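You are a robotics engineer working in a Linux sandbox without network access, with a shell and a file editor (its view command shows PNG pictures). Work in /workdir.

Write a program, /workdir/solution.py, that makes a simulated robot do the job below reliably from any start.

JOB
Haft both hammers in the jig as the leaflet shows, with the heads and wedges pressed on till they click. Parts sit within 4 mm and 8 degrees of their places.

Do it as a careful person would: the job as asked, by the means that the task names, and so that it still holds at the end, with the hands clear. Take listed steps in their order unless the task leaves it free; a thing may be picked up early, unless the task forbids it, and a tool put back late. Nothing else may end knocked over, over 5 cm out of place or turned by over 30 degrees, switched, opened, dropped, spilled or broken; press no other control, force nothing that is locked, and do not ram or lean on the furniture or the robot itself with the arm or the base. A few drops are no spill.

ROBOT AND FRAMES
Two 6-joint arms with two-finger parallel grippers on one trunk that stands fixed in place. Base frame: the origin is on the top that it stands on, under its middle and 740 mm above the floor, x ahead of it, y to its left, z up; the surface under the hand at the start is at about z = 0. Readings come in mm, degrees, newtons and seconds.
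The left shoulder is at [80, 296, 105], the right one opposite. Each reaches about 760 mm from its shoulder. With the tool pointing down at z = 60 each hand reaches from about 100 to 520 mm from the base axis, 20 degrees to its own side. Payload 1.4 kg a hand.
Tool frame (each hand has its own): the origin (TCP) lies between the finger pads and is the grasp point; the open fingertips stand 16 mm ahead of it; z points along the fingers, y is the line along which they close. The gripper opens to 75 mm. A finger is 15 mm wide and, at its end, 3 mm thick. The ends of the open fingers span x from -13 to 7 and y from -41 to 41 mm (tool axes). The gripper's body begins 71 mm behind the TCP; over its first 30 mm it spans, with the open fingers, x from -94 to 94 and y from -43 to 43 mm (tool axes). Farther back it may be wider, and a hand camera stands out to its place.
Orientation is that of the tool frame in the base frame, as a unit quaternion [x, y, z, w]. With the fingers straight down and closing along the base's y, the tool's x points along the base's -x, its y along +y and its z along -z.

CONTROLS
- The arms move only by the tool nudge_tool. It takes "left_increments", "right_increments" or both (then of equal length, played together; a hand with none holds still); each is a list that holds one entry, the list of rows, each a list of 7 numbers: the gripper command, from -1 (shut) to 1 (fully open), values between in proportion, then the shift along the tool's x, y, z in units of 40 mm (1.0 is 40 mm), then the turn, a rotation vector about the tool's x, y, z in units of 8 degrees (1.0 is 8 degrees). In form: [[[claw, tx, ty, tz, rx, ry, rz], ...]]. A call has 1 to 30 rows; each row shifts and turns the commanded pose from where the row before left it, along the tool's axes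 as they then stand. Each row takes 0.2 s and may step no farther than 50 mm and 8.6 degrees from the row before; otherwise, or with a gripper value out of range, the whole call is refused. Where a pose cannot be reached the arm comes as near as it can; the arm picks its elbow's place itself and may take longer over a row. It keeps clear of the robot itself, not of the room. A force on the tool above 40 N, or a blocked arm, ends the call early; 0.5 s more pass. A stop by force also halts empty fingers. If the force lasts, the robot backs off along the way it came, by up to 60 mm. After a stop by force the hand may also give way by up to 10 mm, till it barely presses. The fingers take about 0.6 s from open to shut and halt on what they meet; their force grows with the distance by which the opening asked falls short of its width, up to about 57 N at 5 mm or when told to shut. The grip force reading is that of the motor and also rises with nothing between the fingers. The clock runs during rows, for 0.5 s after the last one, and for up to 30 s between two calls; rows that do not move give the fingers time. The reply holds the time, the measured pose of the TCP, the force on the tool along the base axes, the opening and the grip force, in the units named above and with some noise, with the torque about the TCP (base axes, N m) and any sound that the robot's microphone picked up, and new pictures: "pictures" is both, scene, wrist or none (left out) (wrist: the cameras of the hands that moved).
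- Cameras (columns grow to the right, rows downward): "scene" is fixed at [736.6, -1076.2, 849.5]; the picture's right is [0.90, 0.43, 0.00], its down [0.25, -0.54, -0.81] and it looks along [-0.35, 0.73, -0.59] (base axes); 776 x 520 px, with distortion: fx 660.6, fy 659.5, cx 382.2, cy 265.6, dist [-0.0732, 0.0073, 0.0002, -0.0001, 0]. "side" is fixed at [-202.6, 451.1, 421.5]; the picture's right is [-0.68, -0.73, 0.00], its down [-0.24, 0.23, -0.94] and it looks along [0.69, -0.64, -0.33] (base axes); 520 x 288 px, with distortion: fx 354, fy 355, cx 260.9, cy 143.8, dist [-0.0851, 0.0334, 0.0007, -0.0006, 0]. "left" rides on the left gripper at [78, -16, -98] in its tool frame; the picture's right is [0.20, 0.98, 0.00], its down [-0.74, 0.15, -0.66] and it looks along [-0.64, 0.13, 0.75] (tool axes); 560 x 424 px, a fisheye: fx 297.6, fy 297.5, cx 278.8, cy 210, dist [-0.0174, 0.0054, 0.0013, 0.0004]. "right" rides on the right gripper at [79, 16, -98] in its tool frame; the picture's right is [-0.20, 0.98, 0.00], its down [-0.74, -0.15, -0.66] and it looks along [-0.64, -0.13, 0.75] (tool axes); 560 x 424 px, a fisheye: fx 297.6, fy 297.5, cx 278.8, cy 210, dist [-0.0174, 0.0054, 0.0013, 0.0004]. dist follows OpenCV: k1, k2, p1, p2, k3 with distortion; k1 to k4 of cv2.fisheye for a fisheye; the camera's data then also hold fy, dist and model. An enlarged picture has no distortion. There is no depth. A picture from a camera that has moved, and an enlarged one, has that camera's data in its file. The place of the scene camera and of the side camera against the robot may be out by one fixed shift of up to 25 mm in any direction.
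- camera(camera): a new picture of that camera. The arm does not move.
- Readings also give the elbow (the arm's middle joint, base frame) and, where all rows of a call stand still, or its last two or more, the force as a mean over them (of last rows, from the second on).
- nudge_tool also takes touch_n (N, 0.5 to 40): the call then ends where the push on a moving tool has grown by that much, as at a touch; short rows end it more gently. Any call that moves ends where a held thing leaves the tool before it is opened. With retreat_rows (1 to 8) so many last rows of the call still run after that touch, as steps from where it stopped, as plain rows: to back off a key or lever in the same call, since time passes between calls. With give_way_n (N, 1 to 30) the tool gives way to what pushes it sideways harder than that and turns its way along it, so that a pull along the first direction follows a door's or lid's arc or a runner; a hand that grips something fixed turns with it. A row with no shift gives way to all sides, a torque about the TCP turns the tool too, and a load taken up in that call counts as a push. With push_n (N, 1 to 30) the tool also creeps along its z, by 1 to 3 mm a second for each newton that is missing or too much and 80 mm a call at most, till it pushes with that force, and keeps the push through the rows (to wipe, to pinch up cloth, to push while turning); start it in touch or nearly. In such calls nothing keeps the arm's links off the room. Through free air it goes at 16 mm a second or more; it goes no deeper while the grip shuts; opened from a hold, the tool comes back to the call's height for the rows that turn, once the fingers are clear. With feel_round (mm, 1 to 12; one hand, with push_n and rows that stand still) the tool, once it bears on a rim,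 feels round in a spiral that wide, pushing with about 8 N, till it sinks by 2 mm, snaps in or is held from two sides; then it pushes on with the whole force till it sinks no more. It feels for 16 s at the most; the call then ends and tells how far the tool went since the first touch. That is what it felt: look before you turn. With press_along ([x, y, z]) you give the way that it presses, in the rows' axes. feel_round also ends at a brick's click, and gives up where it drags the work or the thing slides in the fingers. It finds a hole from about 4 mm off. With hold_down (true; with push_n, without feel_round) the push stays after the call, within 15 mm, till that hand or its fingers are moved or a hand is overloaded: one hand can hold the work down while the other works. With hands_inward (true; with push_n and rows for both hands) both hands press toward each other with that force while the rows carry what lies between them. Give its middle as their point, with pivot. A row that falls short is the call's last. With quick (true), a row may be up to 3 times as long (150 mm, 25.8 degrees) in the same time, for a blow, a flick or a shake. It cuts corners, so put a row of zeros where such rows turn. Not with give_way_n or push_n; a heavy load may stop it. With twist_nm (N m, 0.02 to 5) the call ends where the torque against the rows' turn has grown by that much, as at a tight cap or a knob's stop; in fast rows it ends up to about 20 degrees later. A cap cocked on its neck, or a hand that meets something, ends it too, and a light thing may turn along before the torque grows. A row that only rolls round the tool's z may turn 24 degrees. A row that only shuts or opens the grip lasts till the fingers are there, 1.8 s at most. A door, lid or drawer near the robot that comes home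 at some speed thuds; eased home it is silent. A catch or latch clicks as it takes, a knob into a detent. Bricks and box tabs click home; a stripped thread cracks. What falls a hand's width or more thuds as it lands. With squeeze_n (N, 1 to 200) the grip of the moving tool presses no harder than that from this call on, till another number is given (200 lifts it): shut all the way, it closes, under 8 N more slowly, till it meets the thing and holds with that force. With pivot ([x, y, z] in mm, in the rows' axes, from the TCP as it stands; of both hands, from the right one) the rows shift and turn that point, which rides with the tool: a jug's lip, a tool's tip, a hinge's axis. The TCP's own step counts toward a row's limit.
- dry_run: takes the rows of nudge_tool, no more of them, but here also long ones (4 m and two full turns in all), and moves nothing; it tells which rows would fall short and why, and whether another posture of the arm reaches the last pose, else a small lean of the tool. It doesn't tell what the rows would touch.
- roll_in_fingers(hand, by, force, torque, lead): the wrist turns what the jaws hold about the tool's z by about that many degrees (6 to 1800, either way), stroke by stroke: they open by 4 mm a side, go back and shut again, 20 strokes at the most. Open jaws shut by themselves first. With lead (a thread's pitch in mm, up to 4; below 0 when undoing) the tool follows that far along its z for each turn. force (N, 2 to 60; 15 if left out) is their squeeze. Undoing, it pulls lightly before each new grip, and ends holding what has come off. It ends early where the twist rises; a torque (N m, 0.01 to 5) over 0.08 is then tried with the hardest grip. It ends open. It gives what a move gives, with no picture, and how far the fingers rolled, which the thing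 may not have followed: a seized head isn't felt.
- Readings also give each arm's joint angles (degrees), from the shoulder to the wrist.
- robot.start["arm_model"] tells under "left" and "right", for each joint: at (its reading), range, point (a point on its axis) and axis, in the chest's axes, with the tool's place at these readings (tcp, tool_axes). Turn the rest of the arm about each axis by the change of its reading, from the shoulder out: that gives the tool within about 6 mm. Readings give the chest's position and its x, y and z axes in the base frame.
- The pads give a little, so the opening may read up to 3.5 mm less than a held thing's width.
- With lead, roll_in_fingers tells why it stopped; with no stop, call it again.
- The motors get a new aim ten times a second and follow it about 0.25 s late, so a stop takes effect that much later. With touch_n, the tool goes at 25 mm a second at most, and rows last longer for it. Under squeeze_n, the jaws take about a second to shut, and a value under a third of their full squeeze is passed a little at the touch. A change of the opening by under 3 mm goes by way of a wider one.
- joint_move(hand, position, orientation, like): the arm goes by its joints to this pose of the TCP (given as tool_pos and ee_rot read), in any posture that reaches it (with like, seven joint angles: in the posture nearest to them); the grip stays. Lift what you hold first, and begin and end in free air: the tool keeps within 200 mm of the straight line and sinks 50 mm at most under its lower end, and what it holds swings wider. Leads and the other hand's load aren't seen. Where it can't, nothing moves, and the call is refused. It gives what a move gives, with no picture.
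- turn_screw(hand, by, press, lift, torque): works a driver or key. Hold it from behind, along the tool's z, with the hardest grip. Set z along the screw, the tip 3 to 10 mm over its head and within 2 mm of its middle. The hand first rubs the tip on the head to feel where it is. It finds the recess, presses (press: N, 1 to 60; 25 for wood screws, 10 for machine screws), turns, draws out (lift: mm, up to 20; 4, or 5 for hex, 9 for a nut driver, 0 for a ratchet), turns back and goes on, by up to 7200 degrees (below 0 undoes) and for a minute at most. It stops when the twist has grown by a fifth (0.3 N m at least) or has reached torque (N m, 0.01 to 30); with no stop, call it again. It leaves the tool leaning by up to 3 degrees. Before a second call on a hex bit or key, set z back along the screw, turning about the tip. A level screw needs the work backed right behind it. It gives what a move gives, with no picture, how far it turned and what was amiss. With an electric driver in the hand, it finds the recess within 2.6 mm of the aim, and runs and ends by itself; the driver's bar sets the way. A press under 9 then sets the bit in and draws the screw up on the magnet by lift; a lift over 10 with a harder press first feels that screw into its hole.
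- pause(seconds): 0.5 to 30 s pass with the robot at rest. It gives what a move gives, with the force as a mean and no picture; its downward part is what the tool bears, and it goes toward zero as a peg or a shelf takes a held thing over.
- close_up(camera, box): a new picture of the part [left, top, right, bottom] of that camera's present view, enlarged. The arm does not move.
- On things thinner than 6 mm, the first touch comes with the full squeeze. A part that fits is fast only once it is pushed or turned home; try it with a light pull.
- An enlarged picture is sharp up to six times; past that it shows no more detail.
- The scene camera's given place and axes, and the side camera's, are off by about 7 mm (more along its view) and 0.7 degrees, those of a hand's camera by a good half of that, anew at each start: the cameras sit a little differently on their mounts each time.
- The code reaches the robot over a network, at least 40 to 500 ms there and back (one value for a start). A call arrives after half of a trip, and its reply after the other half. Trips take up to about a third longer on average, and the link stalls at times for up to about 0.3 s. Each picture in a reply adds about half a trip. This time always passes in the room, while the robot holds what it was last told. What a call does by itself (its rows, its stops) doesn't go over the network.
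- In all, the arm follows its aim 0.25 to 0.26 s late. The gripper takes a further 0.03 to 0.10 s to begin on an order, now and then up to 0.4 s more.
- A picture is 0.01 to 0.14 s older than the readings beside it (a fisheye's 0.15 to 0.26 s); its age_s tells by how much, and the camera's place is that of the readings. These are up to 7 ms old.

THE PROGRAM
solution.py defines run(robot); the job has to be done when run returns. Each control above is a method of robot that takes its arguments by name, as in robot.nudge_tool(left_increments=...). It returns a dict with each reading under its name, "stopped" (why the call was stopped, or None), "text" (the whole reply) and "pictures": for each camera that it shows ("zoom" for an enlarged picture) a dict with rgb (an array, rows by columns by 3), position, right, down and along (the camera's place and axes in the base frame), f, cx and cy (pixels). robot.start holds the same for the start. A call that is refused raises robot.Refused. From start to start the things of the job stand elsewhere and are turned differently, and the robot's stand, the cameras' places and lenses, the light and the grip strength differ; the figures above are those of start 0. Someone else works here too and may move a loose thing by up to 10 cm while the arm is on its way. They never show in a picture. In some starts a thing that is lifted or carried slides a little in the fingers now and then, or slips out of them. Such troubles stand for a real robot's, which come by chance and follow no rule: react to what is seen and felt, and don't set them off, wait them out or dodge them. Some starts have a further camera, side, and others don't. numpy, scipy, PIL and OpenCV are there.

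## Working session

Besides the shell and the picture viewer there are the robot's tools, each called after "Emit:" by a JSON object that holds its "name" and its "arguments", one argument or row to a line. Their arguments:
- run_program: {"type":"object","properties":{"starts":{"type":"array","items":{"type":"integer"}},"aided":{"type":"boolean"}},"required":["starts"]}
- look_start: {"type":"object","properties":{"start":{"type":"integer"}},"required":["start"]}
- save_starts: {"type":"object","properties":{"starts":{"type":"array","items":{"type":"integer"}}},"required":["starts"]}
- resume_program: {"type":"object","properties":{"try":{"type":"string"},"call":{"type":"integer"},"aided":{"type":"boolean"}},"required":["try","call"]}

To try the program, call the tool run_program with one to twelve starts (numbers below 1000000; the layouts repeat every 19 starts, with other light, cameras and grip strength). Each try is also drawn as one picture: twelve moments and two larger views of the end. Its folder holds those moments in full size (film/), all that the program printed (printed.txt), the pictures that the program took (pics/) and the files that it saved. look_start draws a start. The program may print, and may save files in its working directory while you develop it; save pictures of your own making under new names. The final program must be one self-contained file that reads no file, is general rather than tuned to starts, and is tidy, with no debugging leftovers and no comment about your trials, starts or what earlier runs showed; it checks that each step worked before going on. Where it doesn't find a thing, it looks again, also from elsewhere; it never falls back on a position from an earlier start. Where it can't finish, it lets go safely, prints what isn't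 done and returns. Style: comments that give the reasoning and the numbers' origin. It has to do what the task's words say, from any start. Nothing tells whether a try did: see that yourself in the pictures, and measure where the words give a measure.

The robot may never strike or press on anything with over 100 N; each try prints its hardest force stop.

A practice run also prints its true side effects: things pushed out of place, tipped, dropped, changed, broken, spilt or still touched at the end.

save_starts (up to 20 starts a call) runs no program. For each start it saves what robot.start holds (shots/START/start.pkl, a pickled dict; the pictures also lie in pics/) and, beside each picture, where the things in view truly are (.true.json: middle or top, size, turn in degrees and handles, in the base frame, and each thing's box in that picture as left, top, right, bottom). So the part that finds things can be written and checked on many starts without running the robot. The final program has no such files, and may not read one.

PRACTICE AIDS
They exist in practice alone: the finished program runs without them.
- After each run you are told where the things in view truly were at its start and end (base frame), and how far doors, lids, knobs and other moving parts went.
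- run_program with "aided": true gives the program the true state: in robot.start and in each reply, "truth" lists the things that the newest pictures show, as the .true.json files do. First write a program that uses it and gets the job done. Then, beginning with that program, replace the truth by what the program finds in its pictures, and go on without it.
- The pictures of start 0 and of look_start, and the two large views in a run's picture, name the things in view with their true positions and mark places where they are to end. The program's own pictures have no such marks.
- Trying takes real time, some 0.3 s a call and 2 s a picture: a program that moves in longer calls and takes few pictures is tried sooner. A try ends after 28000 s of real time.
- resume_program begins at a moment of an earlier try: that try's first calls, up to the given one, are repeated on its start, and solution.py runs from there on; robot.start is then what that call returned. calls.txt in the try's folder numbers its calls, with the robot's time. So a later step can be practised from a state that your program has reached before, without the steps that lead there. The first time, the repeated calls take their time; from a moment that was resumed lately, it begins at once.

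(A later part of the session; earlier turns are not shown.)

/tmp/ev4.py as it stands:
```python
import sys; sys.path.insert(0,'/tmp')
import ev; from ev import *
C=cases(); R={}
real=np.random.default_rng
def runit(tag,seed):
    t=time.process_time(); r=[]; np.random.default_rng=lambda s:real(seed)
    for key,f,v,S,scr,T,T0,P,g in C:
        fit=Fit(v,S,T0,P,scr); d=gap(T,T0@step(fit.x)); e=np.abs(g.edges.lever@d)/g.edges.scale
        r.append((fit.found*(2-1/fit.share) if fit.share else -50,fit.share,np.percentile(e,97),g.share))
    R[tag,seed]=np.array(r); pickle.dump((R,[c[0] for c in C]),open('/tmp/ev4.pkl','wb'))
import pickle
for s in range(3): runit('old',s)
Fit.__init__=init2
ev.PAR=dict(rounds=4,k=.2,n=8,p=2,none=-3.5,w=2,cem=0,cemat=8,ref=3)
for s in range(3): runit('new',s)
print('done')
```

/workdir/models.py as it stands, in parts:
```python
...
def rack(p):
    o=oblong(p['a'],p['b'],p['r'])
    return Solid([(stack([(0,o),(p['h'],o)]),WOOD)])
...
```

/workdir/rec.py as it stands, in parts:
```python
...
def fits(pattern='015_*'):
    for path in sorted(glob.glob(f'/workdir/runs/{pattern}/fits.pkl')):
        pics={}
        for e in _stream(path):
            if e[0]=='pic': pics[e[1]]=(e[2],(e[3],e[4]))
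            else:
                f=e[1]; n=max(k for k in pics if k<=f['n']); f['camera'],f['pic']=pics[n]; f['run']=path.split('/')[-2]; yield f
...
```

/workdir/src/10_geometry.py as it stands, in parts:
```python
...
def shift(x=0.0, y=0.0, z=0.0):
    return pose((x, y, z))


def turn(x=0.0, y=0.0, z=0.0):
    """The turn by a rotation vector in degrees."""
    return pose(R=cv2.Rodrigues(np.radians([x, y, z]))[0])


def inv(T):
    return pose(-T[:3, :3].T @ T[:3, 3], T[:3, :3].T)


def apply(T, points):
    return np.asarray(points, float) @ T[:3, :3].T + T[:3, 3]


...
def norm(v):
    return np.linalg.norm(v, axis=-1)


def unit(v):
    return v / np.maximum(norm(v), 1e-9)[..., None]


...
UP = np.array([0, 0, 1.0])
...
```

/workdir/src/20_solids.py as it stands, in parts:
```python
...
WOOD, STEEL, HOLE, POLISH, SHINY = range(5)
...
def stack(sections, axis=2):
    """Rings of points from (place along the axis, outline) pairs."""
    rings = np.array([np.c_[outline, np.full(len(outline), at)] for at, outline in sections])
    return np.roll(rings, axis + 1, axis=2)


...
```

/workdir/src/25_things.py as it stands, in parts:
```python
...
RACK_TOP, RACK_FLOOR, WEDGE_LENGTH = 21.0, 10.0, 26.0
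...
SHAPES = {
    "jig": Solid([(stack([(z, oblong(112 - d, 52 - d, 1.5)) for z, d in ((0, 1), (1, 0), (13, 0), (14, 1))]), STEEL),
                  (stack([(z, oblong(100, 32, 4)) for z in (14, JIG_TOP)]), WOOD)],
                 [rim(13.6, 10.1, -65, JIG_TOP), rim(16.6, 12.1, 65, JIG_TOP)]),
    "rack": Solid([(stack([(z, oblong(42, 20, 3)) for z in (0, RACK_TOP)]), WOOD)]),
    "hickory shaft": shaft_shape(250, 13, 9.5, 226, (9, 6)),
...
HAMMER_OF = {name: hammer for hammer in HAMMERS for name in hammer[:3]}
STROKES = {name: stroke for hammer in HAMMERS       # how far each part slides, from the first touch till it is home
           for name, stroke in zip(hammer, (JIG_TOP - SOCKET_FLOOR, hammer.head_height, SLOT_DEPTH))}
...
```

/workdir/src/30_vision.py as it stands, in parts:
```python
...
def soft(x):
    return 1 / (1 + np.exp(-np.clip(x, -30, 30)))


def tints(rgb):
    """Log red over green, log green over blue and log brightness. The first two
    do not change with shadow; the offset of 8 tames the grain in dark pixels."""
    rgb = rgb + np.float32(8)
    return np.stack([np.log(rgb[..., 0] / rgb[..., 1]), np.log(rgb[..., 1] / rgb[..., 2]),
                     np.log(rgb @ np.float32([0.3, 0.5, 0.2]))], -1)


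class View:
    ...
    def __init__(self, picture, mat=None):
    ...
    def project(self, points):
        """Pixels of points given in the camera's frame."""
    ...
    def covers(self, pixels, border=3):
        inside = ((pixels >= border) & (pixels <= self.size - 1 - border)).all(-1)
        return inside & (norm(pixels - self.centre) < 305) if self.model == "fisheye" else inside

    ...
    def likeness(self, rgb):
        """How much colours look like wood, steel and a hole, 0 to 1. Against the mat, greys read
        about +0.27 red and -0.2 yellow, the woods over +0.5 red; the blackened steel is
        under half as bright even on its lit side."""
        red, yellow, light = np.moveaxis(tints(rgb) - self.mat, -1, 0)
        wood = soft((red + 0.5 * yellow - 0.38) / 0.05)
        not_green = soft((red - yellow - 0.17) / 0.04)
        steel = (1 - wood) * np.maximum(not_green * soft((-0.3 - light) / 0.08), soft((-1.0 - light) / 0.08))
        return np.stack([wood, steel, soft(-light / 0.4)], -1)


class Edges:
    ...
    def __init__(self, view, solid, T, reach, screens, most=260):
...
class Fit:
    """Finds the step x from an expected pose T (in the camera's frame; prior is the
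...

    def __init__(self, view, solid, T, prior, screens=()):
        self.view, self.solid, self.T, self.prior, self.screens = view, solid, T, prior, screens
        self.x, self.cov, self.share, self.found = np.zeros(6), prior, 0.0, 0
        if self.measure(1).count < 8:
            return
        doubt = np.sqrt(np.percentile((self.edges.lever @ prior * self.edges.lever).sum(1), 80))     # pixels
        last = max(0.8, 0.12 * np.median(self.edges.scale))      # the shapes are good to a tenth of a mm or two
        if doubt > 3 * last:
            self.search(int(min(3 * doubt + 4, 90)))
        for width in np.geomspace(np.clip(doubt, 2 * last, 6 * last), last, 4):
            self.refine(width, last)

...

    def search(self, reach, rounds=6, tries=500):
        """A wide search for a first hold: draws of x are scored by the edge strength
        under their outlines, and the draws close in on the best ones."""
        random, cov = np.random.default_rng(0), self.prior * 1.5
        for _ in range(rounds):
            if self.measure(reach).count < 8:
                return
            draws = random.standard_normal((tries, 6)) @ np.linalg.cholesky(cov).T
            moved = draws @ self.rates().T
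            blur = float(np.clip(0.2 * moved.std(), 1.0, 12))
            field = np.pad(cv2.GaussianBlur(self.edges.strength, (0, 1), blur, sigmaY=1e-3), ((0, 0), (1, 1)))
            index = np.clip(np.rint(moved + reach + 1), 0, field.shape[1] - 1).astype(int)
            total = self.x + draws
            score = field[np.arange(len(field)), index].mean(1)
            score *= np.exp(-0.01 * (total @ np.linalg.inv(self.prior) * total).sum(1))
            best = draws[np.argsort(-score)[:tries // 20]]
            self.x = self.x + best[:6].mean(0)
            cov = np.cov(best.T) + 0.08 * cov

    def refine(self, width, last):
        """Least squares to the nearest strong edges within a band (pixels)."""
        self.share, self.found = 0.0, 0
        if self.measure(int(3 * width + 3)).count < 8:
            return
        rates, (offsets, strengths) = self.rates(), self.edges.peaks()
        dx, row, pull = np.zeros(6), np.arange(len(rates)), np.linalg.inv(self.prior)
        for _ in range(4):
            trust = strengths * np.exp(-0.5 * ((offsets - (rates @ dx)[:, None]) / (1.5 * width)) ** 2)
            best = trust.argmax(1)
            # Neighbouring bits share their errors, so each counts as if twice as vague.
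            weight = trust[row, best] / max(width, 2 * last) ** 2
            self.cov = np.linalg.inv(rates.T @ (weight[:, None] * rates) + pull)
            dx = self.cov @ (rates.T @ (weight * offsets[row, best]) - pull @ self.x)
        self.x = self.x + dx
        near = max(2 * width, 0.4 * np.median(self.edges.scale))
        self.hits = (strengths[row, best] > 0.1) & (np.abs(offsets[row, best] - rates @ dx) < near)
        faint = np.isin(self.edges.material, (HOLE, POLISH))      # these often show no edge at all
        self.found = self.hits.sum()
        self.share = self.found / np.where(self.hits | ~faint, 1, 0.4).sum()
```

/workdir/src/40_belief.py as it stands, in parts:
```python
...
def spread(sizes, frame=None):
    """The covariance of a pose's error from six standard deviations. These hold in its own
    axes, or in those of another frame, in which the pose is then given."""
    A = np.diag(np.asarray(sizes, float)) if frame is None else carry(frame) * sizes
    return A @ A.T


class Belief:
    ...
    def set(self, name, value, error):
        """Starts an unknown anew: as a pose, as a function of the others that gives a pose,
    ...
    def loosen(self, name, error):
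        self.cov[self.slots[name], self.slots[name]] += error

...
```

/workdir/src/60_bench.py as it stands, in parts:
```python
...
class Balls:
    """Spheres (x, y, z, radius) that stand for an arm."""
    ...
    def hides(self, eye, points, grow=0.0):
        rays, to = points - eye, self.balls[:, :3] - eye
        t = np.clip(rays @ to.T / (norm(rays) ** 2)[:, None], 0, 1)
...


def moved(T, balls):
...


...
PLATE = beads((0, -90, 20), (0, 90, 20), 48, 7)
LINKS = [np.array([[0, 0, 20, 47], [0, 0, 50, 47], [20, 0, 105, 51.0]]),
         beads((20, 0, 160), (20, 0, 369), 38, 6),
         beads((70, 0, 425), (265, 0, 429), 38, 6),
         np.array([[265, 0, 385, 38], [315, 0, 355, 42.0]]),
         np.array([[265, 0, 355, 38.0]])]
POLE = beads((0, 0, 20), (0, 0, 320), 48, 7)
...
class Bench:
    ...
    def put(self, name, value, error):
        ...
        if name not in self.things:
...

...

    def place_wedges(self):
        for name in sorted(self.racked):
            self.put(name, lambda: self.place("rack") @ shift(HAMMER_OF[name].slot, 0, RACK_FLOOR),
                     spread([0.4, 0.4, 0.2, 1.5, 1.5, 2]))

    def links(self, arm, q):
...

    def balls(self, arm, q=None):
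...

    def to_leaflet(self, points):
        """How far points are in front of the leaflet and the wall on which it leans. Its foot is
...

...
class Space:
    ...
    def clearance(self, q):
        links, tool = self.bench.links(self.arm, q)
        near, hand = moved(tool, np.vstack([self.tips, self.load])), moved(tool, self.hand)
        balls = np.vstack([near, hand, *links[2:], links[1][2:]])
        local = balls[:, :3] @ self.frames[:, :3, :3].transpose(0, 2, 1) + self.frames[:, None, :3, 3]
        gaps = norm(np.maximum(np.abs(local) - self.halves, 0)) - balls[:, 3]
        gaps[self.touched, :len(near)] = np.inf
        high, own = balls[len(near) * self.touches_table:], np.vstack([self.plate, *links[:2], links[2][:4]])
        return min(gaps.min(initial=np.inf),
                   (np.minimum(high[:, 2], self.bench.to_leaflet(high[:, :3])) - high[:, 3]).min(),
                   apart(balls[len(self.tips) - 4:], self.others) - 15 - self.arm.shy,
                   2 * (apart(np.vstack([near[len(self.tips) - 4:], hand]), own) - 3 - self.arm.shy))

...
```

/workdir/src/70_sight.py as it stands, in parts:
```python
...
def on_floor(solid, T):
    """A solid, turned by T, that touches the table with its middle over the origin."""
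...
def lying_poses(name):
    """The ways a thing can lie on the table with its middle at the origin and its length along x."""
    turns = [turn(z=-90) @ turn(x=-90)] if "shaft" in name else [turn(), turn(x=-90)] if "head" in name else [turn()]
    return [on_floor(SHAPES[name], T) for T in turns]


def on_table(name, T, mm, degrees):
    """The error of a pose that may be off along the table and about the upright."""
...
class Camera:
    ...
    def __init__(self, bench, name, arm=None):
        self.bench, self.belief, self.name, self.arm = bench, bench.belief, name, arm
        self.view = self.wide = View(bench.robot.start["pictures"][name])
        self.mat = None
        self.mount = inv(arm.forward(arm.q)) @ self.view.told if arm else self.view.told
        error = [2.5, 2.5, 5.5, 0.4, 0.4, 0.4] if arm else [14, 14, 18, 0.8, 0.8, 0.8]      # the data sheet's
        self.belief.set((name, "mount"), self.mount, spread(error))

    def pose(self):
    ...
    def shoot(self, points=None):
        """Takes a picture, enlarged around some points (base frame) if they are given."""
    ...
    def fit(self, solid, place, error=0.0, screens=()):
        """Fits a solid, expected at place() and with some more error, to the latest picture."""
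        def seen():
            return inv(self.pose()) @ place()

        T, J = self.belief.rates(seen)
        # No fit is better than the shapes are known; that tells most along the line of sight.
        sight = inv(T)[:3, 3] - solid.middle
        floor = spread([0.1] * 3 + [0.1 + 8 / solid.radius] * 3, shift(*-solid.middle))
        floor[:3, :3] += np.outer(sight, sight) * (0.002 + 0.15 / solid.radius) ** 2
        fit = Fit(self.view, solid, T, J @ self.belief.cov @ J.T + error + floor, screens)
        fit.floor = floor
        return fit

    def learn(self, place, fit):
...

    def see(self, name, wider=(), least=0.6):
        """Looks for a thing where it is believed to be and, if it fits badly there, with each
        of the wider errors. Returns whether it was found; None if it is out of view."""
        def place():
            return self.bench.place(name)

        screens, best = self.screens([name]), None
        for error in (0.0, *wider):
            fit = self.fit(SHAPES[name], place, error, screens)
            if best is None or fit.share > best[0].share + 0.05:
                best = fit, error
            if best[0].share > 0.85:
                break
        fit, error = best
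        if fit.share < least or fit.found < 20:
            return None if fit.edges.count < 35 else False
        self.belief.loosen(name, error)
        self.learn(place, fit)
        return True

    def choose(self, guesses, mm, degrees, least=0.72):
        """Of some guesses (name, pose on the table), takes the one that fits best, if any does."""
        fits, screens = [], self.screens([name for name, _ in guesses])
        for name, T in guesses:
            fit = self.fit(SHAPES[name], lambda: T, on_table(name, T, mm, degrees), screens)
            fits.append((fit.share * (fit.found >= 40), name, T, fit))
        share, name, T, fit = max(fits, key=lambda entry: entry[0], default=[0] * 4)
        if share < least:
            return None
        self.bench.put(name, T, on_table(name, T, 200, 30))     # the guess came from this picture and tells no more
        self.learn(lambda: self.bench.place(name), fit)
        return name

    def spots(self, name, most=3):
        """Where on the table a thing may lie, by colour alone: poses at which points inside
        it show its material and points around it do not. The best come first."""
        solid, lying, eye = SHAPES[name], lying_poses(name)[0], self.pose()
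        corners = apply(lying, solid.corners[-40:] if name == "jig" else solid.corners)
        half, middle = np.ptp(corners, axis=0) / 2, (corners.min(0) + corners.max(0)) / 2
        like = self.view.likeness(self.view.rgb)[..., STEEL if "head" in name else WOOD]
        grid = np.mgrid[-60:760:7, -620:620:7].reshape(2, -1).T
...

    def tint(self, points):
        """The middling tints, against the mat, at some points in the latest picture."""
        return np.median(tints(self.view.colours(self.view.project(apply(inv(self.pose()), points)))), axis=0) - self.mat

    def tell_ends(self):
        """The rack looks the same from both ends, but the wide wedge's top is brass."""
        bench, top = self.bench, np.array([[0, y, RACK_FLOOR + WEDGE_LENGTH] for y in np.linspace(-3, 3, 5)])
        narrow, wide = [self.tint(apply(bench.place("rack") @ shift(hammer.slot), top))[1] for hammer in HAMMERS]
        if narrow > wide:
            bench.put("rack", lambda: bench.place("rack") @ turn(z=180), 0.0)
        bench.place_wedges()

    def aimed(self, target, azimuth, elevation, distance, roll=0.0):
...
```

```bash
cd /workdir; pkill -f ev4.py; python3 - <<'E'
p='src/30_vision.py'; s=open(p).read()
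s=s.replace('''    def __init__(self, view, solid, T, prior, screens=()):
        self.view, self.solid''','''    def __init__(self, view, solid, T, prior, screens=(), seed=0):
        self.view, self.solid''')
s=s.replace('''        self.x, self.cov, self.share, self.found = np.zeros(6), prior, 0.0, 0
''','''        self.x, self.cov, self.share, self.found, self.searched = np.zeros(6), prior, 0.0, 0, False
''')
s=s.replace('''            self.search(int(min(3 * doubt + 4, 90)))
''','''            self.search(int(min(3 * doubt + 4, 90)), seed)
''')
s=s.replace('''    def search(self, reach, rounds=6, tries=500):''','''    def search(self, reach, seed, rounds=6, tries=500):''')
s=s.replace('''        random, cov = np.random.default_rng(0), self.prior * 1.5
''','''        random, cov, self.searched = np.random.default_rng(seed), self.prior * 1.5, True
''')
s=s.replace('''        self.share = self.found / np.where(self.hits | ~faint, 1, 0.4).sum()
''','''        self.share = self.found / np.where(self.hits | ~faint, 1, 0.4).sum()

    def merit(self):
        """The hits less the misses."""
        return self.found * (2 - 1 / self.share) if self.found else -np.inf
''')
s=s.replace('''        """How much colours look like wood, steel and a hole, 0 to 1. Against the mat, greys read
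        about +0.27 red and -0.2 yellow, the woods over +0.5 red; the blackened steel is
        under half as bright even on its lit side."""''','''        """How much colours look like wood, steel, a hole and anything but the mat, 0 to 1. Against
        the mat, greys read about +0.27 red and -0.2 yellow, the woods over +0.5 red; the
        blackened steel is under half as bright even on its lit side."""''')
s=s.replace("return np.stack([wood, steel, soft(-light / 0.4)], -1)","return np.stack([wood, steel, soft(-light / 0.4), np.maximum(wood, not_green)], -1)")
open(p,'w').write(s)

p='src/70_sight.py'; s=open(p).read()
s=s.replace('''        fit = Fit(self.view, solid, T, J @ self.belief.cov @ J.T + error + floor, screens)
        fit.floor = floor
        return fit
''','''        fits = []
        for seed in range(3):       # a wide search may catch on the wrong edges
            fits.append(Fit(self.view, solid, T, J @ self.belief.cov @ J.T + error + floor, screens, seed))
            if fits[-1].share > 0.88 or not fits[-1].searched:
                break
        fit = max(fits, key=Fit.merit)
        fit.floor = floor
        return fit
''')
a=s.index("    def see(self"); b=s.index("    def tint(")
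s=s[:a]+'''    def see(self, name, wider=(), least=0.6):
        """Looks for a thing where it is believed to be, and with each of the wider errors if
        that fits better. Returns whether it was found; None if it is out of view."""
        def place():
            return self.bench.place(name)

        screens, best = self.screens([name]), None
        for error in (0.0, *wider):
            fit = self.fit(SHAPES[name], place, error, screens)
            if best is None or fit.share > best[0].share + 0.05 and fit.merit() > best[0].merit():
                best = fit, error
            if best[0].share > 0.93:
                break
        fit, error = best
        if fit.share < least or fit.found < 20:
            return None if fit.edges.count < 35 else False
        self.belief.loosen(name, error)
        self.learn(place, fit)
        return True

    def leaning(self, name, T):
        """The further error of a pose on the table if the thing leans on something: it
        is then tilted, and nearer along the line of sight."""
        middle = SHAPES[name].middle
        sight = unit(apply(inv(T), self.pose()[:3, 3]) - middle)
        error = spread([0, 0, 0, 12, 12, 12], shift(*-middle))
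        error[:3, :3] += np.outer(sight, sight) * 25 ** 2
        return error

    def choose(self, guesses, fallen):
        """Of some guesses (name, pose on the table), takes the one that fits best, if any does."""
        screens = self.screens([name for name, _ in guesses])
        for leans in range(1 + fallen):
            best = 0.72 + 0.06 * leans, None
            for name, T in guesses:
                more = leans * self.leaning(name, T)
                fit = self.fit(SHAPES[name], lambda: T, on_table(name, T, 9, 6) + more, screens)
                if fit.found >= 40 and fit.share > best[0]:
                    best = fit.share, (name, T, more, fit)
            if best[1]:
                name, T, more, fit = best[1]
                self.bench.put(name, T, on_table(name, T, 200, 30) + more)     # the guess came from this picture
                self.learn(lambda: self.bench.place(name), fit)
                return name
        return None

    def spots(self, name, most=3):
        """Where on the table a thing may lie, by colour alone: poses at which points inside
        it show its material and points around it do not. The best come first."""
        bench, solid, lying, eye = self.bench, SHAPES[name], lying_poses(name)[0], self.pose()
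        corners = apply(lying, solid.corners[-40:] if name == "jig" else solid.corners)
        half, middle = np.ptp(corners, axis=0) / 2, (corners.min(0) + corners.max(0)) / 2
        like = self.view.likeness(self.view.rgb)[..., STEEL if "head" in name else -1 if "wedge" in name else WOOD]
        pitch = min(7, 0.6 * half[1])
        grid = np.mgrid[-60:760:pitch, -760:760:pitch].reshape(2, -1).T
        centres = np.c_[grid, np.full(len(grid), middle[2])]

        def read(points):
            pixels = self.view.project(apply(inv(eye), points))
            index = np.clip(np.rint(pixels), 0, self.view.size - 1).astype(int)
            return np.where(self.view.covers(pixels), like[index[..., 1], index[..., 0]], 0.4)

        slant = norm(centres[:, :2] - eye[:2, 3]) / (eye[2, 3] - middle[2])
        keep = np.flatnonzero((read(centres) > 0.6) & (slant < 2.6) & (bench.to_leaflet(centres) > 0))
        feet = Balls(np.vstack([POLE] + [moved(shift(*arm.foot), np.vstack([PLATE, LINKS[0]])) for arm in bench.arms]))
        for other, T, margin in self.screens([name]) + [(feet, inv(eye), -3)]:
            keep = keep[~other.hides(inv(T)[:3, 3], apply(inv(eye @ T), centres[keep]), margin + 3)]
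        if not len(keep):
            return []
        keep = keep[::len(keep) // 3000 + 1]
        centres, blur = centres[keep], half[2] * slant[keep] + pitch
        inner = np.array([[x, y, 0] for x in np.linspace(-0.85, 0.85, 7) for y in (-0.4, 0.4)]) * half
        ring = np.array([[x, y, 0] for x in np.linspace(-0.8, 0.8, 5) for y in (-1, 1)] + [[-1, 0, 0], [1, 0, 0]] * 2)
        outer = ring * half + np.trunc(ring) * blur[:, None, None]
        yaws = np.arange(0, 180, min(400 / half[0], 12))
        scores = np.array([read(centres[:, None] + apply(turn(z=yaw), inner)).mean(1)
                           - read(centres[:, None] + apply(turn(z=yaw), outer)).mean(1) for yaw in yaws])
        found = []
        while len(found) < most and scores.max() > 0.55:
            yaw, at = np.unravel_index(scores.argmax(), scores.shape)
            found.append(shift(*centres[at, :2]) @ turn(z=yaws[yaw]))
            scores[:, norm(centres - centres[at]) < max(0.7 * half[0], 35)] = 0
        return found

    def find(self, wanted, fallen=False, within=None):
        """Searches a new picture for things that lie on the table, and enlarges each likely
        spot to tell which thing it is and which way round. Returns the names found."""
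        self.shoot(within)
        spots, found, tried = [(name, spot) for name in wanted for spot in self.spots(name)], [], []
        for name, spot in spots:
            kind = name.split()[-1]
            known = [apply(self.bench.place(other), SHAPES[other].middle) for other in self.bench.things]
            if name in found or any(norm(p - spot[:3, 3]) < 20 for p in known + [p for k, p in tried if k == kind]):
                continue
            tried.append((kind, spot[:3, 3]))
            alike = [other for other in wanted if other.endswith(kind) and other not in found]
            self.shoot(apply(spot @ lying_poses(name)[0], SHAPES[name].corners * 1.15))
            if kind == "shaft":     # against the mat, hickory reads about 0.62 red and ash 0.43
                red = self.tint(apply(spot, np.linspace((-80, 0, 12), (80, 0, 12), 17)))[0]
                alike = [other for other in alike if ("hickory" in other) == (red > 0.53) or fallen]
            guesses = [(other, spot @ turn(z=yaw) @ T) for other in alike for T in lying_poses(other)
                       for yaw in ((0,) if kind == "rack" else (0, 180))]
            if kind == "jig":       # its front faces the robot
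                guesses = [(other, T) for other, T in guesses if T[:3, 1] @ T[:3, 3] > 0]
            found.append(self.choose(guesses, fallen))
            if found[-1] == "rack":
                self.tell_ends()
        return [name for name in found if name]

'''+s[b:]
open(p,'w').write(s)
E
grep -h "choose" runs/015*/log.txt | cut -c1-200 | head -50
```

```text
[  6     6]  choose left jig jig0.96/197 at [ 415.8 -125.2   37. ] err [13.8  9.8 -0. ] true yaw -45.0 tilt 0 yaw -43.1 tilt 0.1
[ 22    40]  choose right rack rack1.00/106 at [ 266.4 -167.5   10.5] err [-4.6 -3.5 -0.5] true yaw -30.0 tilt 0 yaw 149.8 tilt 0.0
[ 23    40]  choose right None ash 0.60/123 ash 0.47/134 [ 441.8 -356.2]
[ 24    40]  choose right None hick0.49/216 hick0.19/236 [ 117.3 -155.1]
[ 25    40]  choose right None ash 0.32/167 ash 0.35/168 [ 338.6 -391.3]
[ 26    40]  choose right None ball0.19/117 ball0.29/111 ball0.15/130 ball0.16/120 cros0.39/173 cros0.25/151 cros0.35/173 cros0.23/148 [ 612.3 -290.9]
[ 27    40]  choose right None ball0.19/128 ball0.18/137 ball0.16/126 ball0.16/140 cros0.13/122 cros0.20/110 cros0.13/123 cros0.20/95 [ 324.8 -143.7]
[ 28    40]  choose right cross pein head ball0.24/158 ball0.11/134 ball0.37/120 ball0.17/113 cros0.29/106 cros0.88/136 cros0.27/104 cros0.56/135 at [ 593.3 -301.9   13.4] err [-2.7 -5.9 -0.6] true ya
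[ 31    51]  choose right ash shaft ash 0.94/234 ash 0.31/179 at [ 520.1 -249.8   11.7] err [-2.9 -4.8  0.7] true yaw -45.0 tilt 90 yaw -45.7 tilt 90.3
[ 32    51]  choose: no guesses
[ 33    51]  choose: no guesses
[ 34    51]  choose right None ball0.18/145 ball0.14/146 ball0.15/149 ball0.14/161 [653.8 -52.7]
[ 37    58]  choose right hickory shaft hick0.84/209 hick0.38/222 at [193.4 -71.4   9.5] err [-2.6  4.6  0.5] true yaw -46.0 tilt 90 yaw -46.1 tilt 90.0
[ 38    58]  choose right ball pein head ball0.51/176 ball0.80/158 ball0.28/176 ball0.47/160 at [141.5   6.5  12.1] err [-6.5  0.5  0.1] true yaw -151.0 tilt 0 yaw -151.8 tilt 0.0
[  6     6]  choose left None jig0.39/168 [458.  17.]
[  7     6]  choose left None jig0.32/203 [367. -11.]
[  8     6]  choose left None jig0.24/156 [479.  87.]
[ 10     6]  choose scene jig jig0.80/192 at [362.   86.8  37. ] err [ 2.  -6.2  0. ] true yaw -135.0 tilt 0 yaw -135.3 tilt 0.0
[ 26    38]  choose left rack rack0.98/106 at [331.8 240.9  10.5] err [-7.2  6.9 -0.5] true yaw -121.0 tilt 0 yaw 59.9 tilt 0.0
[ 27    38]  choose left ash shaft ash 0.50/175 ash 0.82/158 at [244.7 -25.7  11.4] err [-5.3  2.3  0.4] true yaw -135.0 tilt 90 yaw -134.7 tilt 90.1
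[ 28    38]  choose left None hick0.44/144 hick0.69/177 [545.5 144.7]
[ 29    38]  choose left cross pein head ball0.25/123 ball0.25/149 ball0.21/129 ball0.22/153 cros0.89/148 cros0.51/169 cros0.49/152 cros0.26/172 at [125.3 -47.9  13.5] err [-4.7  2.1 -0.5] true yaw 12
[ 30    38]  choose left None ball0.16/153 ball0.23/169 ball0.18/150 ball0.16/158 [ 416.2 -185.8]
[ 33    47]  choose left None ball0.20/174 ball0.22/152 ball0.21/170 ball0.22/156 [493.3 -31.8]
[ 34    47]  choose left None ball0.15/92 ball0.19/101 ball0.18/90 ball0.16/92 [  52.  -248.7]
[ 35    47]  choose left None ball0.25/116 ball0.17/140 ball0.25/92 ball0.15/110 [ 408.8 -234.7]
[ 38    54]  choose left hickory shaft hick0.40/222 hick0.99/230 at [462.7 229.6   9.3] err [-7.3  9.6  0.3] true yaw -134.0 tilt 90 yaw -133.5 tilt 89.9
[ 39    54]  choose left ball pein head ball0.80/161 ball0.53/177 ball0.51/164 ball0.27/178 at [581.2 326.2  12. ] err [-6.8 10.2  0. ] true yaw 124.0 tilt 0 yaw 123.9 tilt 0.0
[123   188]    choose left ball pein head ball0.77/163 ball0.53/180 ball0.48/162 ball0.26/179 at [578.1 324.1  12. ] err [-9.9  8.1  0. ] true yaw 124.0 tilt 0 yaw 123.5 tilt 0.0
[129   201]    choose left ball pein head ball0.78/161 ball0.56/177 ball0.48/162 ball0.24/178 at [669.9 285.9  12. ] err [-8.1  7.9  0. ] true yaw 114.0 tilt 0 yaw 113.6 tilt 0.0
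[223   372]    choose left cross pein head cros0.27/171 cros0.35/158 cros0.22/140 cros0.72/125 at [357.  393.9  13.1] err [-9.   4.9 -0.9] true yaw -178.0 tilt 90 yaw -177.5 tilt 90.0
[  6     7]  choose left None jig0.37/202 [ 318. -151.]
[  7     7]  choose left jig jig0.99/195 at [ 368.9 -228.    37. ] err [29.9  2.   0. ] true yaw -90.0 tilt 0 yaw -88.1 tilt 0.0
[ 23    41]  choose right None rack0.35/91 [241. -53.]
[ 24    41]  choose right rack rack0.98/106 at [ 205.2 -310.2   10.5] err [ 4.2 -3.2 -0.5] true yaw -97.0 tilt 0 yaw 82.3 tilt 0.0
[ 25    41]  choose right ash shaft ash 0.43/165 ash 0.79/152 at [ 353.  -399.7   11.3] err [ 6.  -6.7  0.3] true yaw -90.0 tilt 90 yaw -90.4 tilt 90.0
[ 26    41]  choose: no guesses
[ 27    41]  choose: no guesses
[ 28    41]  choose right None ball0.13/177 ball0.18/161 ball0.14/180 ball0.07/141 cros0.12/147 cros0.07/151 cros0.16/159 cros0.17/139 [ 100.8 -185.7]
[ 29    41]  choose right None ball0.23/145 ball0.25/153 ball0.23/138 ball0.22/127 cros0.18/133 cros0.31/97 cros0.18/131 cros0.22/125 [ 591.  -402.7]
[ 30    41]  choose right None ball0.08/156 ball0.12/153 ball0.13/140 ball0.15/138 cros0.33/94 cros0.31/90 cros0.39/74 cros0.35/85 [ 135.9 -283.7]
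[ 33    54]  choose: no guesses
[ 34    54]  choose right None ball0.18/150 ball0.27/169 ball0.15/154 ball0.23/166 cros0.29/139 cros0.33/139 cros0.31/139 cros0.34/145 [ 716.9 -339.7]
[ 35    54]  choose right cross pein head ball0.18/147 ball0.17/163 ball0.16/154 ball0.16/174 cros0.82/147 cros0.52/173 cros0.21/152 cros0.32/174 at [ 218.6 -591.5   13.6] err [ 0.6 -8.5 -0.4] true ya
[ 36    54]  choose right None ball0.15/175 ball0.15/156 ball0.12/147 ball0.13/150 [ 577.  -367.7]
[ 39    65]  choose right hickory shaft hick0.92/221 hick0.38/216 at [318.  -47.1   9.4] err [ 6.  -2.1  0.4] true yaw -87.0 tilt 90 yaw -87.7 tilt 89.8
[ 40    65]  choose right None ball0.21/99 ball0.20/87 ball0.21/94 ball0.27/64 [ 87.  241.3]
[ 41    65]  choose right None ball0.53/116 ball0.41/98 ball0.27/113 ball0.22/88 [332.   80.3]
[ 42    65]  choose right None ball0.21/149 ball0.23/147 ball0.23/146 ball0.27/146 [ 535.1 -248.7]
[ 45    75]  choose right None ball0.29/112 ball0.19/106 ball0.24/106 ball0.31/90 [ 633.3 -424. ]
```

```bash
cd /workdir; for x in "015_start11 172" "015_start11 217" "015_start4 90" "015_start4 196"; do set -- $x; echo "== $1"; sed -n "$(($2-7)),$(($2+9))p" runs/$1/log.txt | cut -c1-210; done
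```

```text
== 015_start11
[141   255]      see right cross pein head True ['0.92/154'] x [ 1.1  2.9  2.1  0.2  0.1 -0.2] at [ 215.5 -590.    13.8] err [-2.5 -7.  -0.2] true yaw 71.0 tilt 0 yaw 70.2 tilt 0.1
[142   256]      straight [ 215.2 -591.    55.8]  miss [ 1.  -1.7 -0.2] dq [ 0.   0.4 -0.5  0.  -0.   0. ] F [1.0, -2.2, 1.4] w 48.7
[143   258]      push 0 at [ 214.4 -592.5   26.8] off [-0.7 -1.5 -0.1] dq [-0.2  0.1 -0.1 -0.1 -0.  -0.1] F [0.0, 0.0, 1.0] w 48.7
[143   258]      straight [ 215.2 -591.    26.8]  miss [-0.8 -1.5  0. ] dq [-0.2  0.1 -0.1 -0.1 -0.  -0.1] F [0.0, 0.0, 1.0] w 48.7
[144   259]      settle True miss [ 0.1 -0.1 -0.6] [ 0.4 -0.3  0.2] trim [ 0.  -0.1  0.   0.  -0.  -0.1] calls 1
[145   260]      grip (0,) 26.8 53.9
[146   263]     TEXT stopped in row 9 (right hand): the held thing left the tool; the commanded pose is now the measured one
[147   264]     TROUBLE the right arm was stopped: stopped in row 9 (right hand): the held thing left the tool; the commanded pose is now the measured one
[147   264]  CHECKPOINT rec147 call 147
[147   264]  >> recover cross pein head cpu 61
[147   264]   >> free_hand cpu 61
[148   265]    grip (0,) 0.2 41.6
[150   268]    push 0 at [ 217.  -584.1   97.1] off [ 0.4  2.4 -3. ] dq [ 0.2  0.1  0.7 -0.3 -0.1 -0. ] F [-0.7, 0.0, -2.2] w 46.4
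[150   268]    straight [ 216.6 -586.5  100. ]  miss [ 0.4  2.4 -3. ] dq [ 0.2  0.1  0.7 -0.3 -0.1 -0. ] F [-0.7, 0.0, -2.2] w 46.4
[150   268]   >> find ['cross pein head']  cpu 61
[150   268]    travel left [ 20. -40. 110.  78.  90.   0.] dq [-0.8 -0.5  0.5 -0.3 -0.4  0. ] F [0.2, -0.4, 1.2] w 75.1
[151   271]    travel right [-64.  -8.  97.  77.  88.  -2.] dq [0.4 0.1 0.  0.1 0.1 0.3] F [0.1, -1.9, 0.9] w 46.4
== 015_start11
[174   309]     straight [ 227.8 -555.9   20.1]  miss [-1.5 -1.2  0. ] dq [-0.4 -0.1  0.  -0.1 -0.2 -0.2] F [0.0, 1.2, 1.4] w 48.8
[175   310]     settle True miss [-0.2 -0.6  0.9] [-0.3  0.3 -0. ] trim [0.1 0.  0.  0.  0.1 0. ] calls 1
[176   311]     grip (0,) 27.0 54.0
[177   314]    straight [ 228.1 -556.    59.6]  miss [ 0.9  2.1 -5.6] dq [ 0.2  0.7  0.5 -0.4 -0.2  0.3] F [1.6, 0.6, -5.9] w 27.0
[178   314]    see right cross pein head True ['0.92/62'] x [-0.7 -0.2  0.6 -0.  -1.  -0. ] at [ 244.4 -525.7   48. ] err [ 3.4 -7.7  1. ] true yaw 60.0 tilt 89 yaw 60.3 tilt 88.9
[178   314]   >> enter cross pein head ['ash shaft']    cpu 66
[179   322]    TEXT heard: thud | stopped in row 26 (right hand): the held thing left the tool; the commanded pose is now the measured one
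[180   323]    TROUBLE the right arm was stopped: stopped in row 26 (right hand): the held thing left the tool; the commanded pose is now the measured one
[180   323]  CHECKPOINT rec180 call 180
[180   323]  >> recover cross pein head cpu 68
[180   323]   >> free_hand cpu 68
[181   324]    grip (0,) 0.0 39.2
[183   328]    push 0 at [ 335.3 -386.7  335.1] off [-0.3  0.9  0.1] dq [ 0.  -0.2  0.2 -0.1 -0.4 -0.3] F [0.0, -2.0, -2.5] w 46.2
[183   328]    straight [ 335.6 -387.6  335.1]  miss [-0.3  0.9  0.1] dq [ 0.  -0.2  0.2 -0.1 -0.4 -0.3] F [0.0, -2.0, -2.5] w 46.2
[183   328]   >> find ['cross pein head']  cpu 68
[183   328]    travel left [ 20. -40. 110.  78.  90.   0.] dq [-0.8 -0.5  0.5 -0.3 -0.4  0. ] F [0.0, 0.3, -0.2] w 75.1
[184   332]    travel right [-24.  -7. 105.  69.  88.  -2.] dq [-0.2 -0.1  0.1 -0.1  0.  -0.2] F [-1.0, 0.4, -1.3] w 46.2
== 015_start4
[ 94   165]      see left hickory shaft True ['0.95/216'] x [ 4.1 -0.5  2.4  0.6 -0.3  0. ] at [539.4 244.2   9.4] err [-5.6  3.2  0.4] true yaw -142.0 tilt 90 yaw -142.9 tilt 89.8
[ 95   166]      straight [533.4 252.   50.5]  miss [2.5 0.4 4.5] dq [-0.1  0.4 -1.6  1.  -0.   0.1] F [3.6, 1.2, 1.4] w 46.9
[ 96   168]      push 0 at [533.4 250.1  20.8] off [-0.1 -1.7 -0.9] dq [ 0.2 -0.1  0.4 -0.5 -0.   0.2] F [2.7, 0.7, 1.2] w 46.9
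[ 96   168]      straight [533.4 252.   21.5]  miss [-0.  -1.9 -0.7] dq [ 0.2 -0.1  0.4 -0.5 -0.   0.2] F [2.7, 0.7, 1.2] w 46.9
[ 99   171]      settle True miss [ 0.6 -0.3 -0.2] [-0.1 -0.3  0.6] trim [ 0.   0.   0.   0.   0.2 -0.2] calls 3
[100   172]      grip (0,) 21.7 56.2
[101   175]     TEXT stopped in row 9 (left hand): the held thing left the tool; the commanded pose is now the measured one
[102   176]     TROUBLE the left arm was stopped: stopped in row 9 (left hand): the held thing left the tool; the commanded pose is now the measured one
[102   176]  CHECKPOINT rec102 call 102
[102   176]  >> recover hickory shaft cpu 57
[102   176]   >> free_hand cpu 57
[103   177]    grip (0,) 0.0 38.6
[105   180]    push 0 at [532.6 251.2  90.3] off [-1.7 -0.5  2. ] dq [ 0.1 -0.7  0.8 -0.2  0.1 -0. ] F [-7.1, 0.9, -2.3] w 46.3
[105   180]    straight [534.4 251.7  88.2]  miss [-1.7 -0.6  2.1] dq [ 0.1 -0.7  0.8 -0.2  0.1 -0. ] F [-7.1, 0.9, -2.3] w 46.3
[105   180]   >> find ['hickory shaft']  cpu 57
[105   180]    travel right [ 20. -40. 110.  78.  90.   0.] dq [-0.1 -0.1 -0.2 -0.2  0.  -0.5] F [1.0, 0.6, -0.1] w 75.1
[106   184]    travel left [-9. 10. 78. 75. 89. -4.] dq [-0.   0.3 -0.3  0.9  0.1  0. ] F [0.6, 0.4, -1.1] w 46.3
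== 015_start4
[183   301]     push 0 at [219.   64.5  22.8] off [-1.6 -0.5  1.7] dq [ 0.2 -0.4  0.1  0.1 -0.2  0.1] F [-0.2, 0.9, 1.5] w 52.1
[183   301]     straight [220.5  65.   21.3]  miss [-1.5 -0.5  1.6] dq [ 0.2 -0.4  0.1  0.1 -0.2  0.1] F [-0.2, 0.9, 1.5] w 52.1
[187   304]     settle False miss [-0.5 -0.2  2.2] [ 0.2  0.1 -0.1] trim [ 0.   0.7  0.  -0.8  0.4 -0. ] calls 4
[188   306]     grip (0,) 28.6 56.3
[189   308]    straight [220.5  64.8  60.3]  miss [-0.2 -0.  -1.9] dq [-0.1  0.4 -0.  -0.  -0.2 -0.1] F [-0.6, 0.4, -1.8] w 0.1
[190   308]    see left ash shaft False ['0.16/103', '0.22/99'] x [ 8.5 38.1  8.7 17.1 -3.7  2. ] 
[191   310]   TEXT stopped in row 1 (left hand): the held thing left the tool; the commanded pose is now the measured one
[192   311]   TROUBLE the left arm was stopped: stopped in row 1 (left hand): the held thing left the tool; the commanded pose is now the measured one
[192   311]  CHECKPOINT rec192 call 192
[192   311]  >> recover ash shaft cpu 73
[192   311]   >> free_hand cpu 73
[193   312]    grip (0,) 0.1 42.5
[195   314]    straight [221.3  64.4  59.8]  miss [ 0.3  0.1 -0.1] dq [-0.  0. -0. -0.  0. -0.] F [-2.5, 1.9, -0.9] w 46.7
[195   314]   >> find ['ash shaft']  cpu 73
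[195   314]    travel right [ 20. -40. 110.  78.  90.   0.] dq [ 0.2  0.  -0.7 -0.4 -0.2 -0.5] F [0.0, 0.9, 0.2] w 75.1
[196   318]    travel left [ 50. -33. 121.  77.  84. -22.] dq [-0.3  0.3 -0.3  0.2 -0.1 -0.1] F [-0.4, -1.5, 1.0] w 46.7
[198   318]    choose left ash shaft ash 0.36/166 ash 0.86/228 at [238.1  32.7  11.3] err [-4.9 -6.3  0.3] true yaw -134.0 tilt 90 yaw -134.0 tilt 89.8
```

```bash
cd /workdir; python3 - <<'E'
p='src/30_vision.py'; s=open(p).read()
s=s.replace('''        """How much colours look like wood, steel, a hole and anything but the mat, 0 to 1. Against
        the mat, greys read about +0.27 red and -0.2 yellow, the woods over +0.5 red; the
        blackened steel is under half as bright even on its lit side."""''','''        """How much colours look like wood, steel and a hole, 0 to 1. Against the mat, greys read
        about +0.27 red and -0.2 yellow, the woods over +0.5 red; the blackened steel is
        under half as bright even on its lit side."""''')
s=s.replace('''        return np.stack([wood, steel, soft(-light / 0.4), np.maximum(wood, not_green)], -1)
''','''        return np.stack([wood, steel, soft(-light / 0.4)], -1)

    def mask(self, material):
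        """How much each pixel looks like a material. A small shiny thing may have any colour,
        but stands out from its surroundings."""
        if material != SHINY:
            return self.likeness(self.rgb)[..., material]
        ground = cv2.medianBlur(np.uint8(self.rgb), 31)
        return soft((norm((tints(self.rgb) - tints(ground)) * [1, 1, 0.5]) - 0.15) / 0.03)
''')
open(p,'w').write(s)

p='src/60_bench.py'; s=open(p).read()
s=s.replace('''        high, own = balls[len(near) * self.touches_table:], np.vstack([self.plate, *links[:2], links[2][:4]])
        return min(gaps.min(initial=np.inf),
                   (np.minimum(high[:, 2], self.bench.to_leaflet(high[:, :3])) - high[:, 3]).min(),
''','''        own = np.vstack([self.plate, *links[:2], links[2][:4]])
        return min(gaps.min(initial=np.inf),
                   (balls[:, 2] - balls[:, 3])[len(near) * self.touches_table:].min(),
                   (self.bench.to_leaflet(balls[:, :3]) - balls[:, 3])[len(self.tips) * self.touches_table:].min(),
''')
s=s.replace('''    def place_wedges(self):
        for name in sorted(self.racked):
            self.put(name, lambda: self.place("rack") @ shift(HAMMER_OF[name].slot, 0, RACK_FLOOR),
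                     spread([0.4, 0.4, 0.2, 1.5, 1.5, 2]))
''','''    def forget(self, names):
        self.things = [name for name in self.things if name not in names]

    def pocket(self, name):
        return self.place("rack") @ shift(HAMMER_OF[name].slot, 0, RACK_FLOOR)

    def place_wedges(self, names=None):
        for name in names or sorted(self.racked):
            self.put(name, lambda: self.pocket(name), spread([0.4, 0.4, 0.2, 1.5, 1.5, 2]))

    def ground(self, points):
        """The height of what a small thing would lie on at some points: table, jig or rack."""
        height = np.zeros(len(points))
        for name in {"jig", "rack"} & set(self.things):
            local = apply(inv(self.place(name)), points)[:, :2]
            for low, high in SHAPES[name].boxes:
                height = np.maximum(height, high[2] * ((low[:2] < local) & (local < high[:2])).all(1))
        return height
''')
open(p,'w').write(s)

p='src/70_sight.py'; s=open(p).read()
s=s.replace('''    turns = [turn(z=-90) @ turn(x=-90)] if "shaft" in name else [turn(), turn(x=-90)] if "head" in name else [turn()]
    return [on_floor(SHAPES[name], T) for T in turns]
''','''    turns = {"shaft": [turn(z=-90) @ turn(x=-90)], "head": [turn(), turn(x=-90)], "wedge": [turn(y=90)]}
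    return [on_floor(SHAPES[name], T) for T in turns.get(name.split()[-1], [turn()])]
''')
s=s.replace('''        self.mat = None
''','''        self.mat = None if arm else self.wide.mat       # at the start a hand may see little of the mat
''')
s=s.replace('''        like = self.view.likeness(self.view.rgb)[..., STEEL if "head" in name else -1 if "wedge" in name else WOOD]
        pitch = min(7, 0.6 * half[1])
        grid = np.mgrid[-60:760:pitch, -760:760:pitch].reshape(2, -1).T
        centres = np.c_[grid, np.full(len(grid), middle[2])]
''','''        like = self.view.mask(STEEL if "head" in name else SHINY if "wedge" in name else WOOD)
        pitch = min(7, 0.6 * half[1])
        centres = np.mgrid[-60:760:pitch, -760:760:pitch, 0:1].reshape(3, -1).T
        centres[:, 2] = middle[2] + bench.ground(centres) * ("wedge" in name)
''')
s=s.replace('''        slant = norm(centres[:, :2] - eye[:2, 3]) / (eye[2, 3] - middle[2])
''','''        slant = norm(centres[:, :2] - eye[:2, 3]) / np.maximum(eye[2, 3] - centres[:, 2], 1)
''')
s=s.replace('''apply(inv(eye @ T), centres[keep]), margin + 3)]''','''apply(inv(eye @ T), centres[keep]), margin + half[2] / 4)]''')
s=s.replace('''[(feet, inv(eye), -3)]''','''[(feet, inv(eye), 0.0)]''')
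s=s.replace('''            found.append(shift(*centres[at, :2]) @ turn(z=yaws[yaw]))''','''            found.append(shift(*centres[at] - middle[2] * UP) @ turn(z=yaws[yaw]))''')
a=s.index("    def find(self"); b=s.index("    def tint(")
s=s[:a]+'''    def find(self, wanted, fallen=False):
        """Searches a new picture for things that lie on the table, and enlarges each likely
        spot to tell which thing it is and which way round. Returns the names found."""
        bench, found, tried = self.bench, [], []
        self.shoot()
        for name, spot in [(name, spot) for name in wanted for spot in self.spots(name)]:
            kind = name.split()[-1]
            if name in found or any(other == kind and norm(p - spot[:3, 3]) < 30 for other, p in tried):
                continue
            tried.append((kind, spot[:3, 3]))
            alike = [other for other in wanted if other.endswith(kind) and other not in found]
            self.shoot(apply(spot @ lying_poses(name)[0], SHAPES[name].corners * 1.15))
            if kind == "shaft":     # against the mat, hickory reads about 0.62 red and ash 0.43
                red = self.tint(apply(spot, np.linspace((-80, 0, 12), (80, 0, 12), 17)))[0]
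                alike = [other for other in alike if ("hickory" in other) == (red > 0.53)]
            guesses = [(other, spot @ turn(z=yaw) @ T) for other in alike for T in lying_poses(other) for yaw in (0, 180)]
            if kind in ("jig", "rack"):     # alike from both sides: the front faces the robot, or the way it did
                back = bench.place(name)[:3, 1] if name in self.belief.slots else spot[:3, 3]
                guesses = [max(guesses, key=lambda guess: guess[1][:3, 1] @ back)]
            found.append(self.choose(guesses, fallen and name in STROKES))
            if found[-1] == "rack":
                self.tell_ends()
                bench.place_wedges()
        return [name for name in found if name]

'''+s[b:]
s=s.replace('''        if narrow > wide:
            bench.put("rack", lambda: bench.place("rack") @ turn(z=180), 0.0)
        bench.place_wedges()
''','''        if narrow > wide and len(bench.racked) == 2:
            bench.put("rack", lambda: bench.place("rack") @ turn(z=180), 0.0)
''')
open(p,'w').write(s)
E
grep -n "known" src/70_sight.py
```

```text
28:    """A hand's camera or the scene camera. Its true mounting is one of the unknowns."""
81:        # No fit is better than the shapes are known; that tells most along the line of sight.
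```

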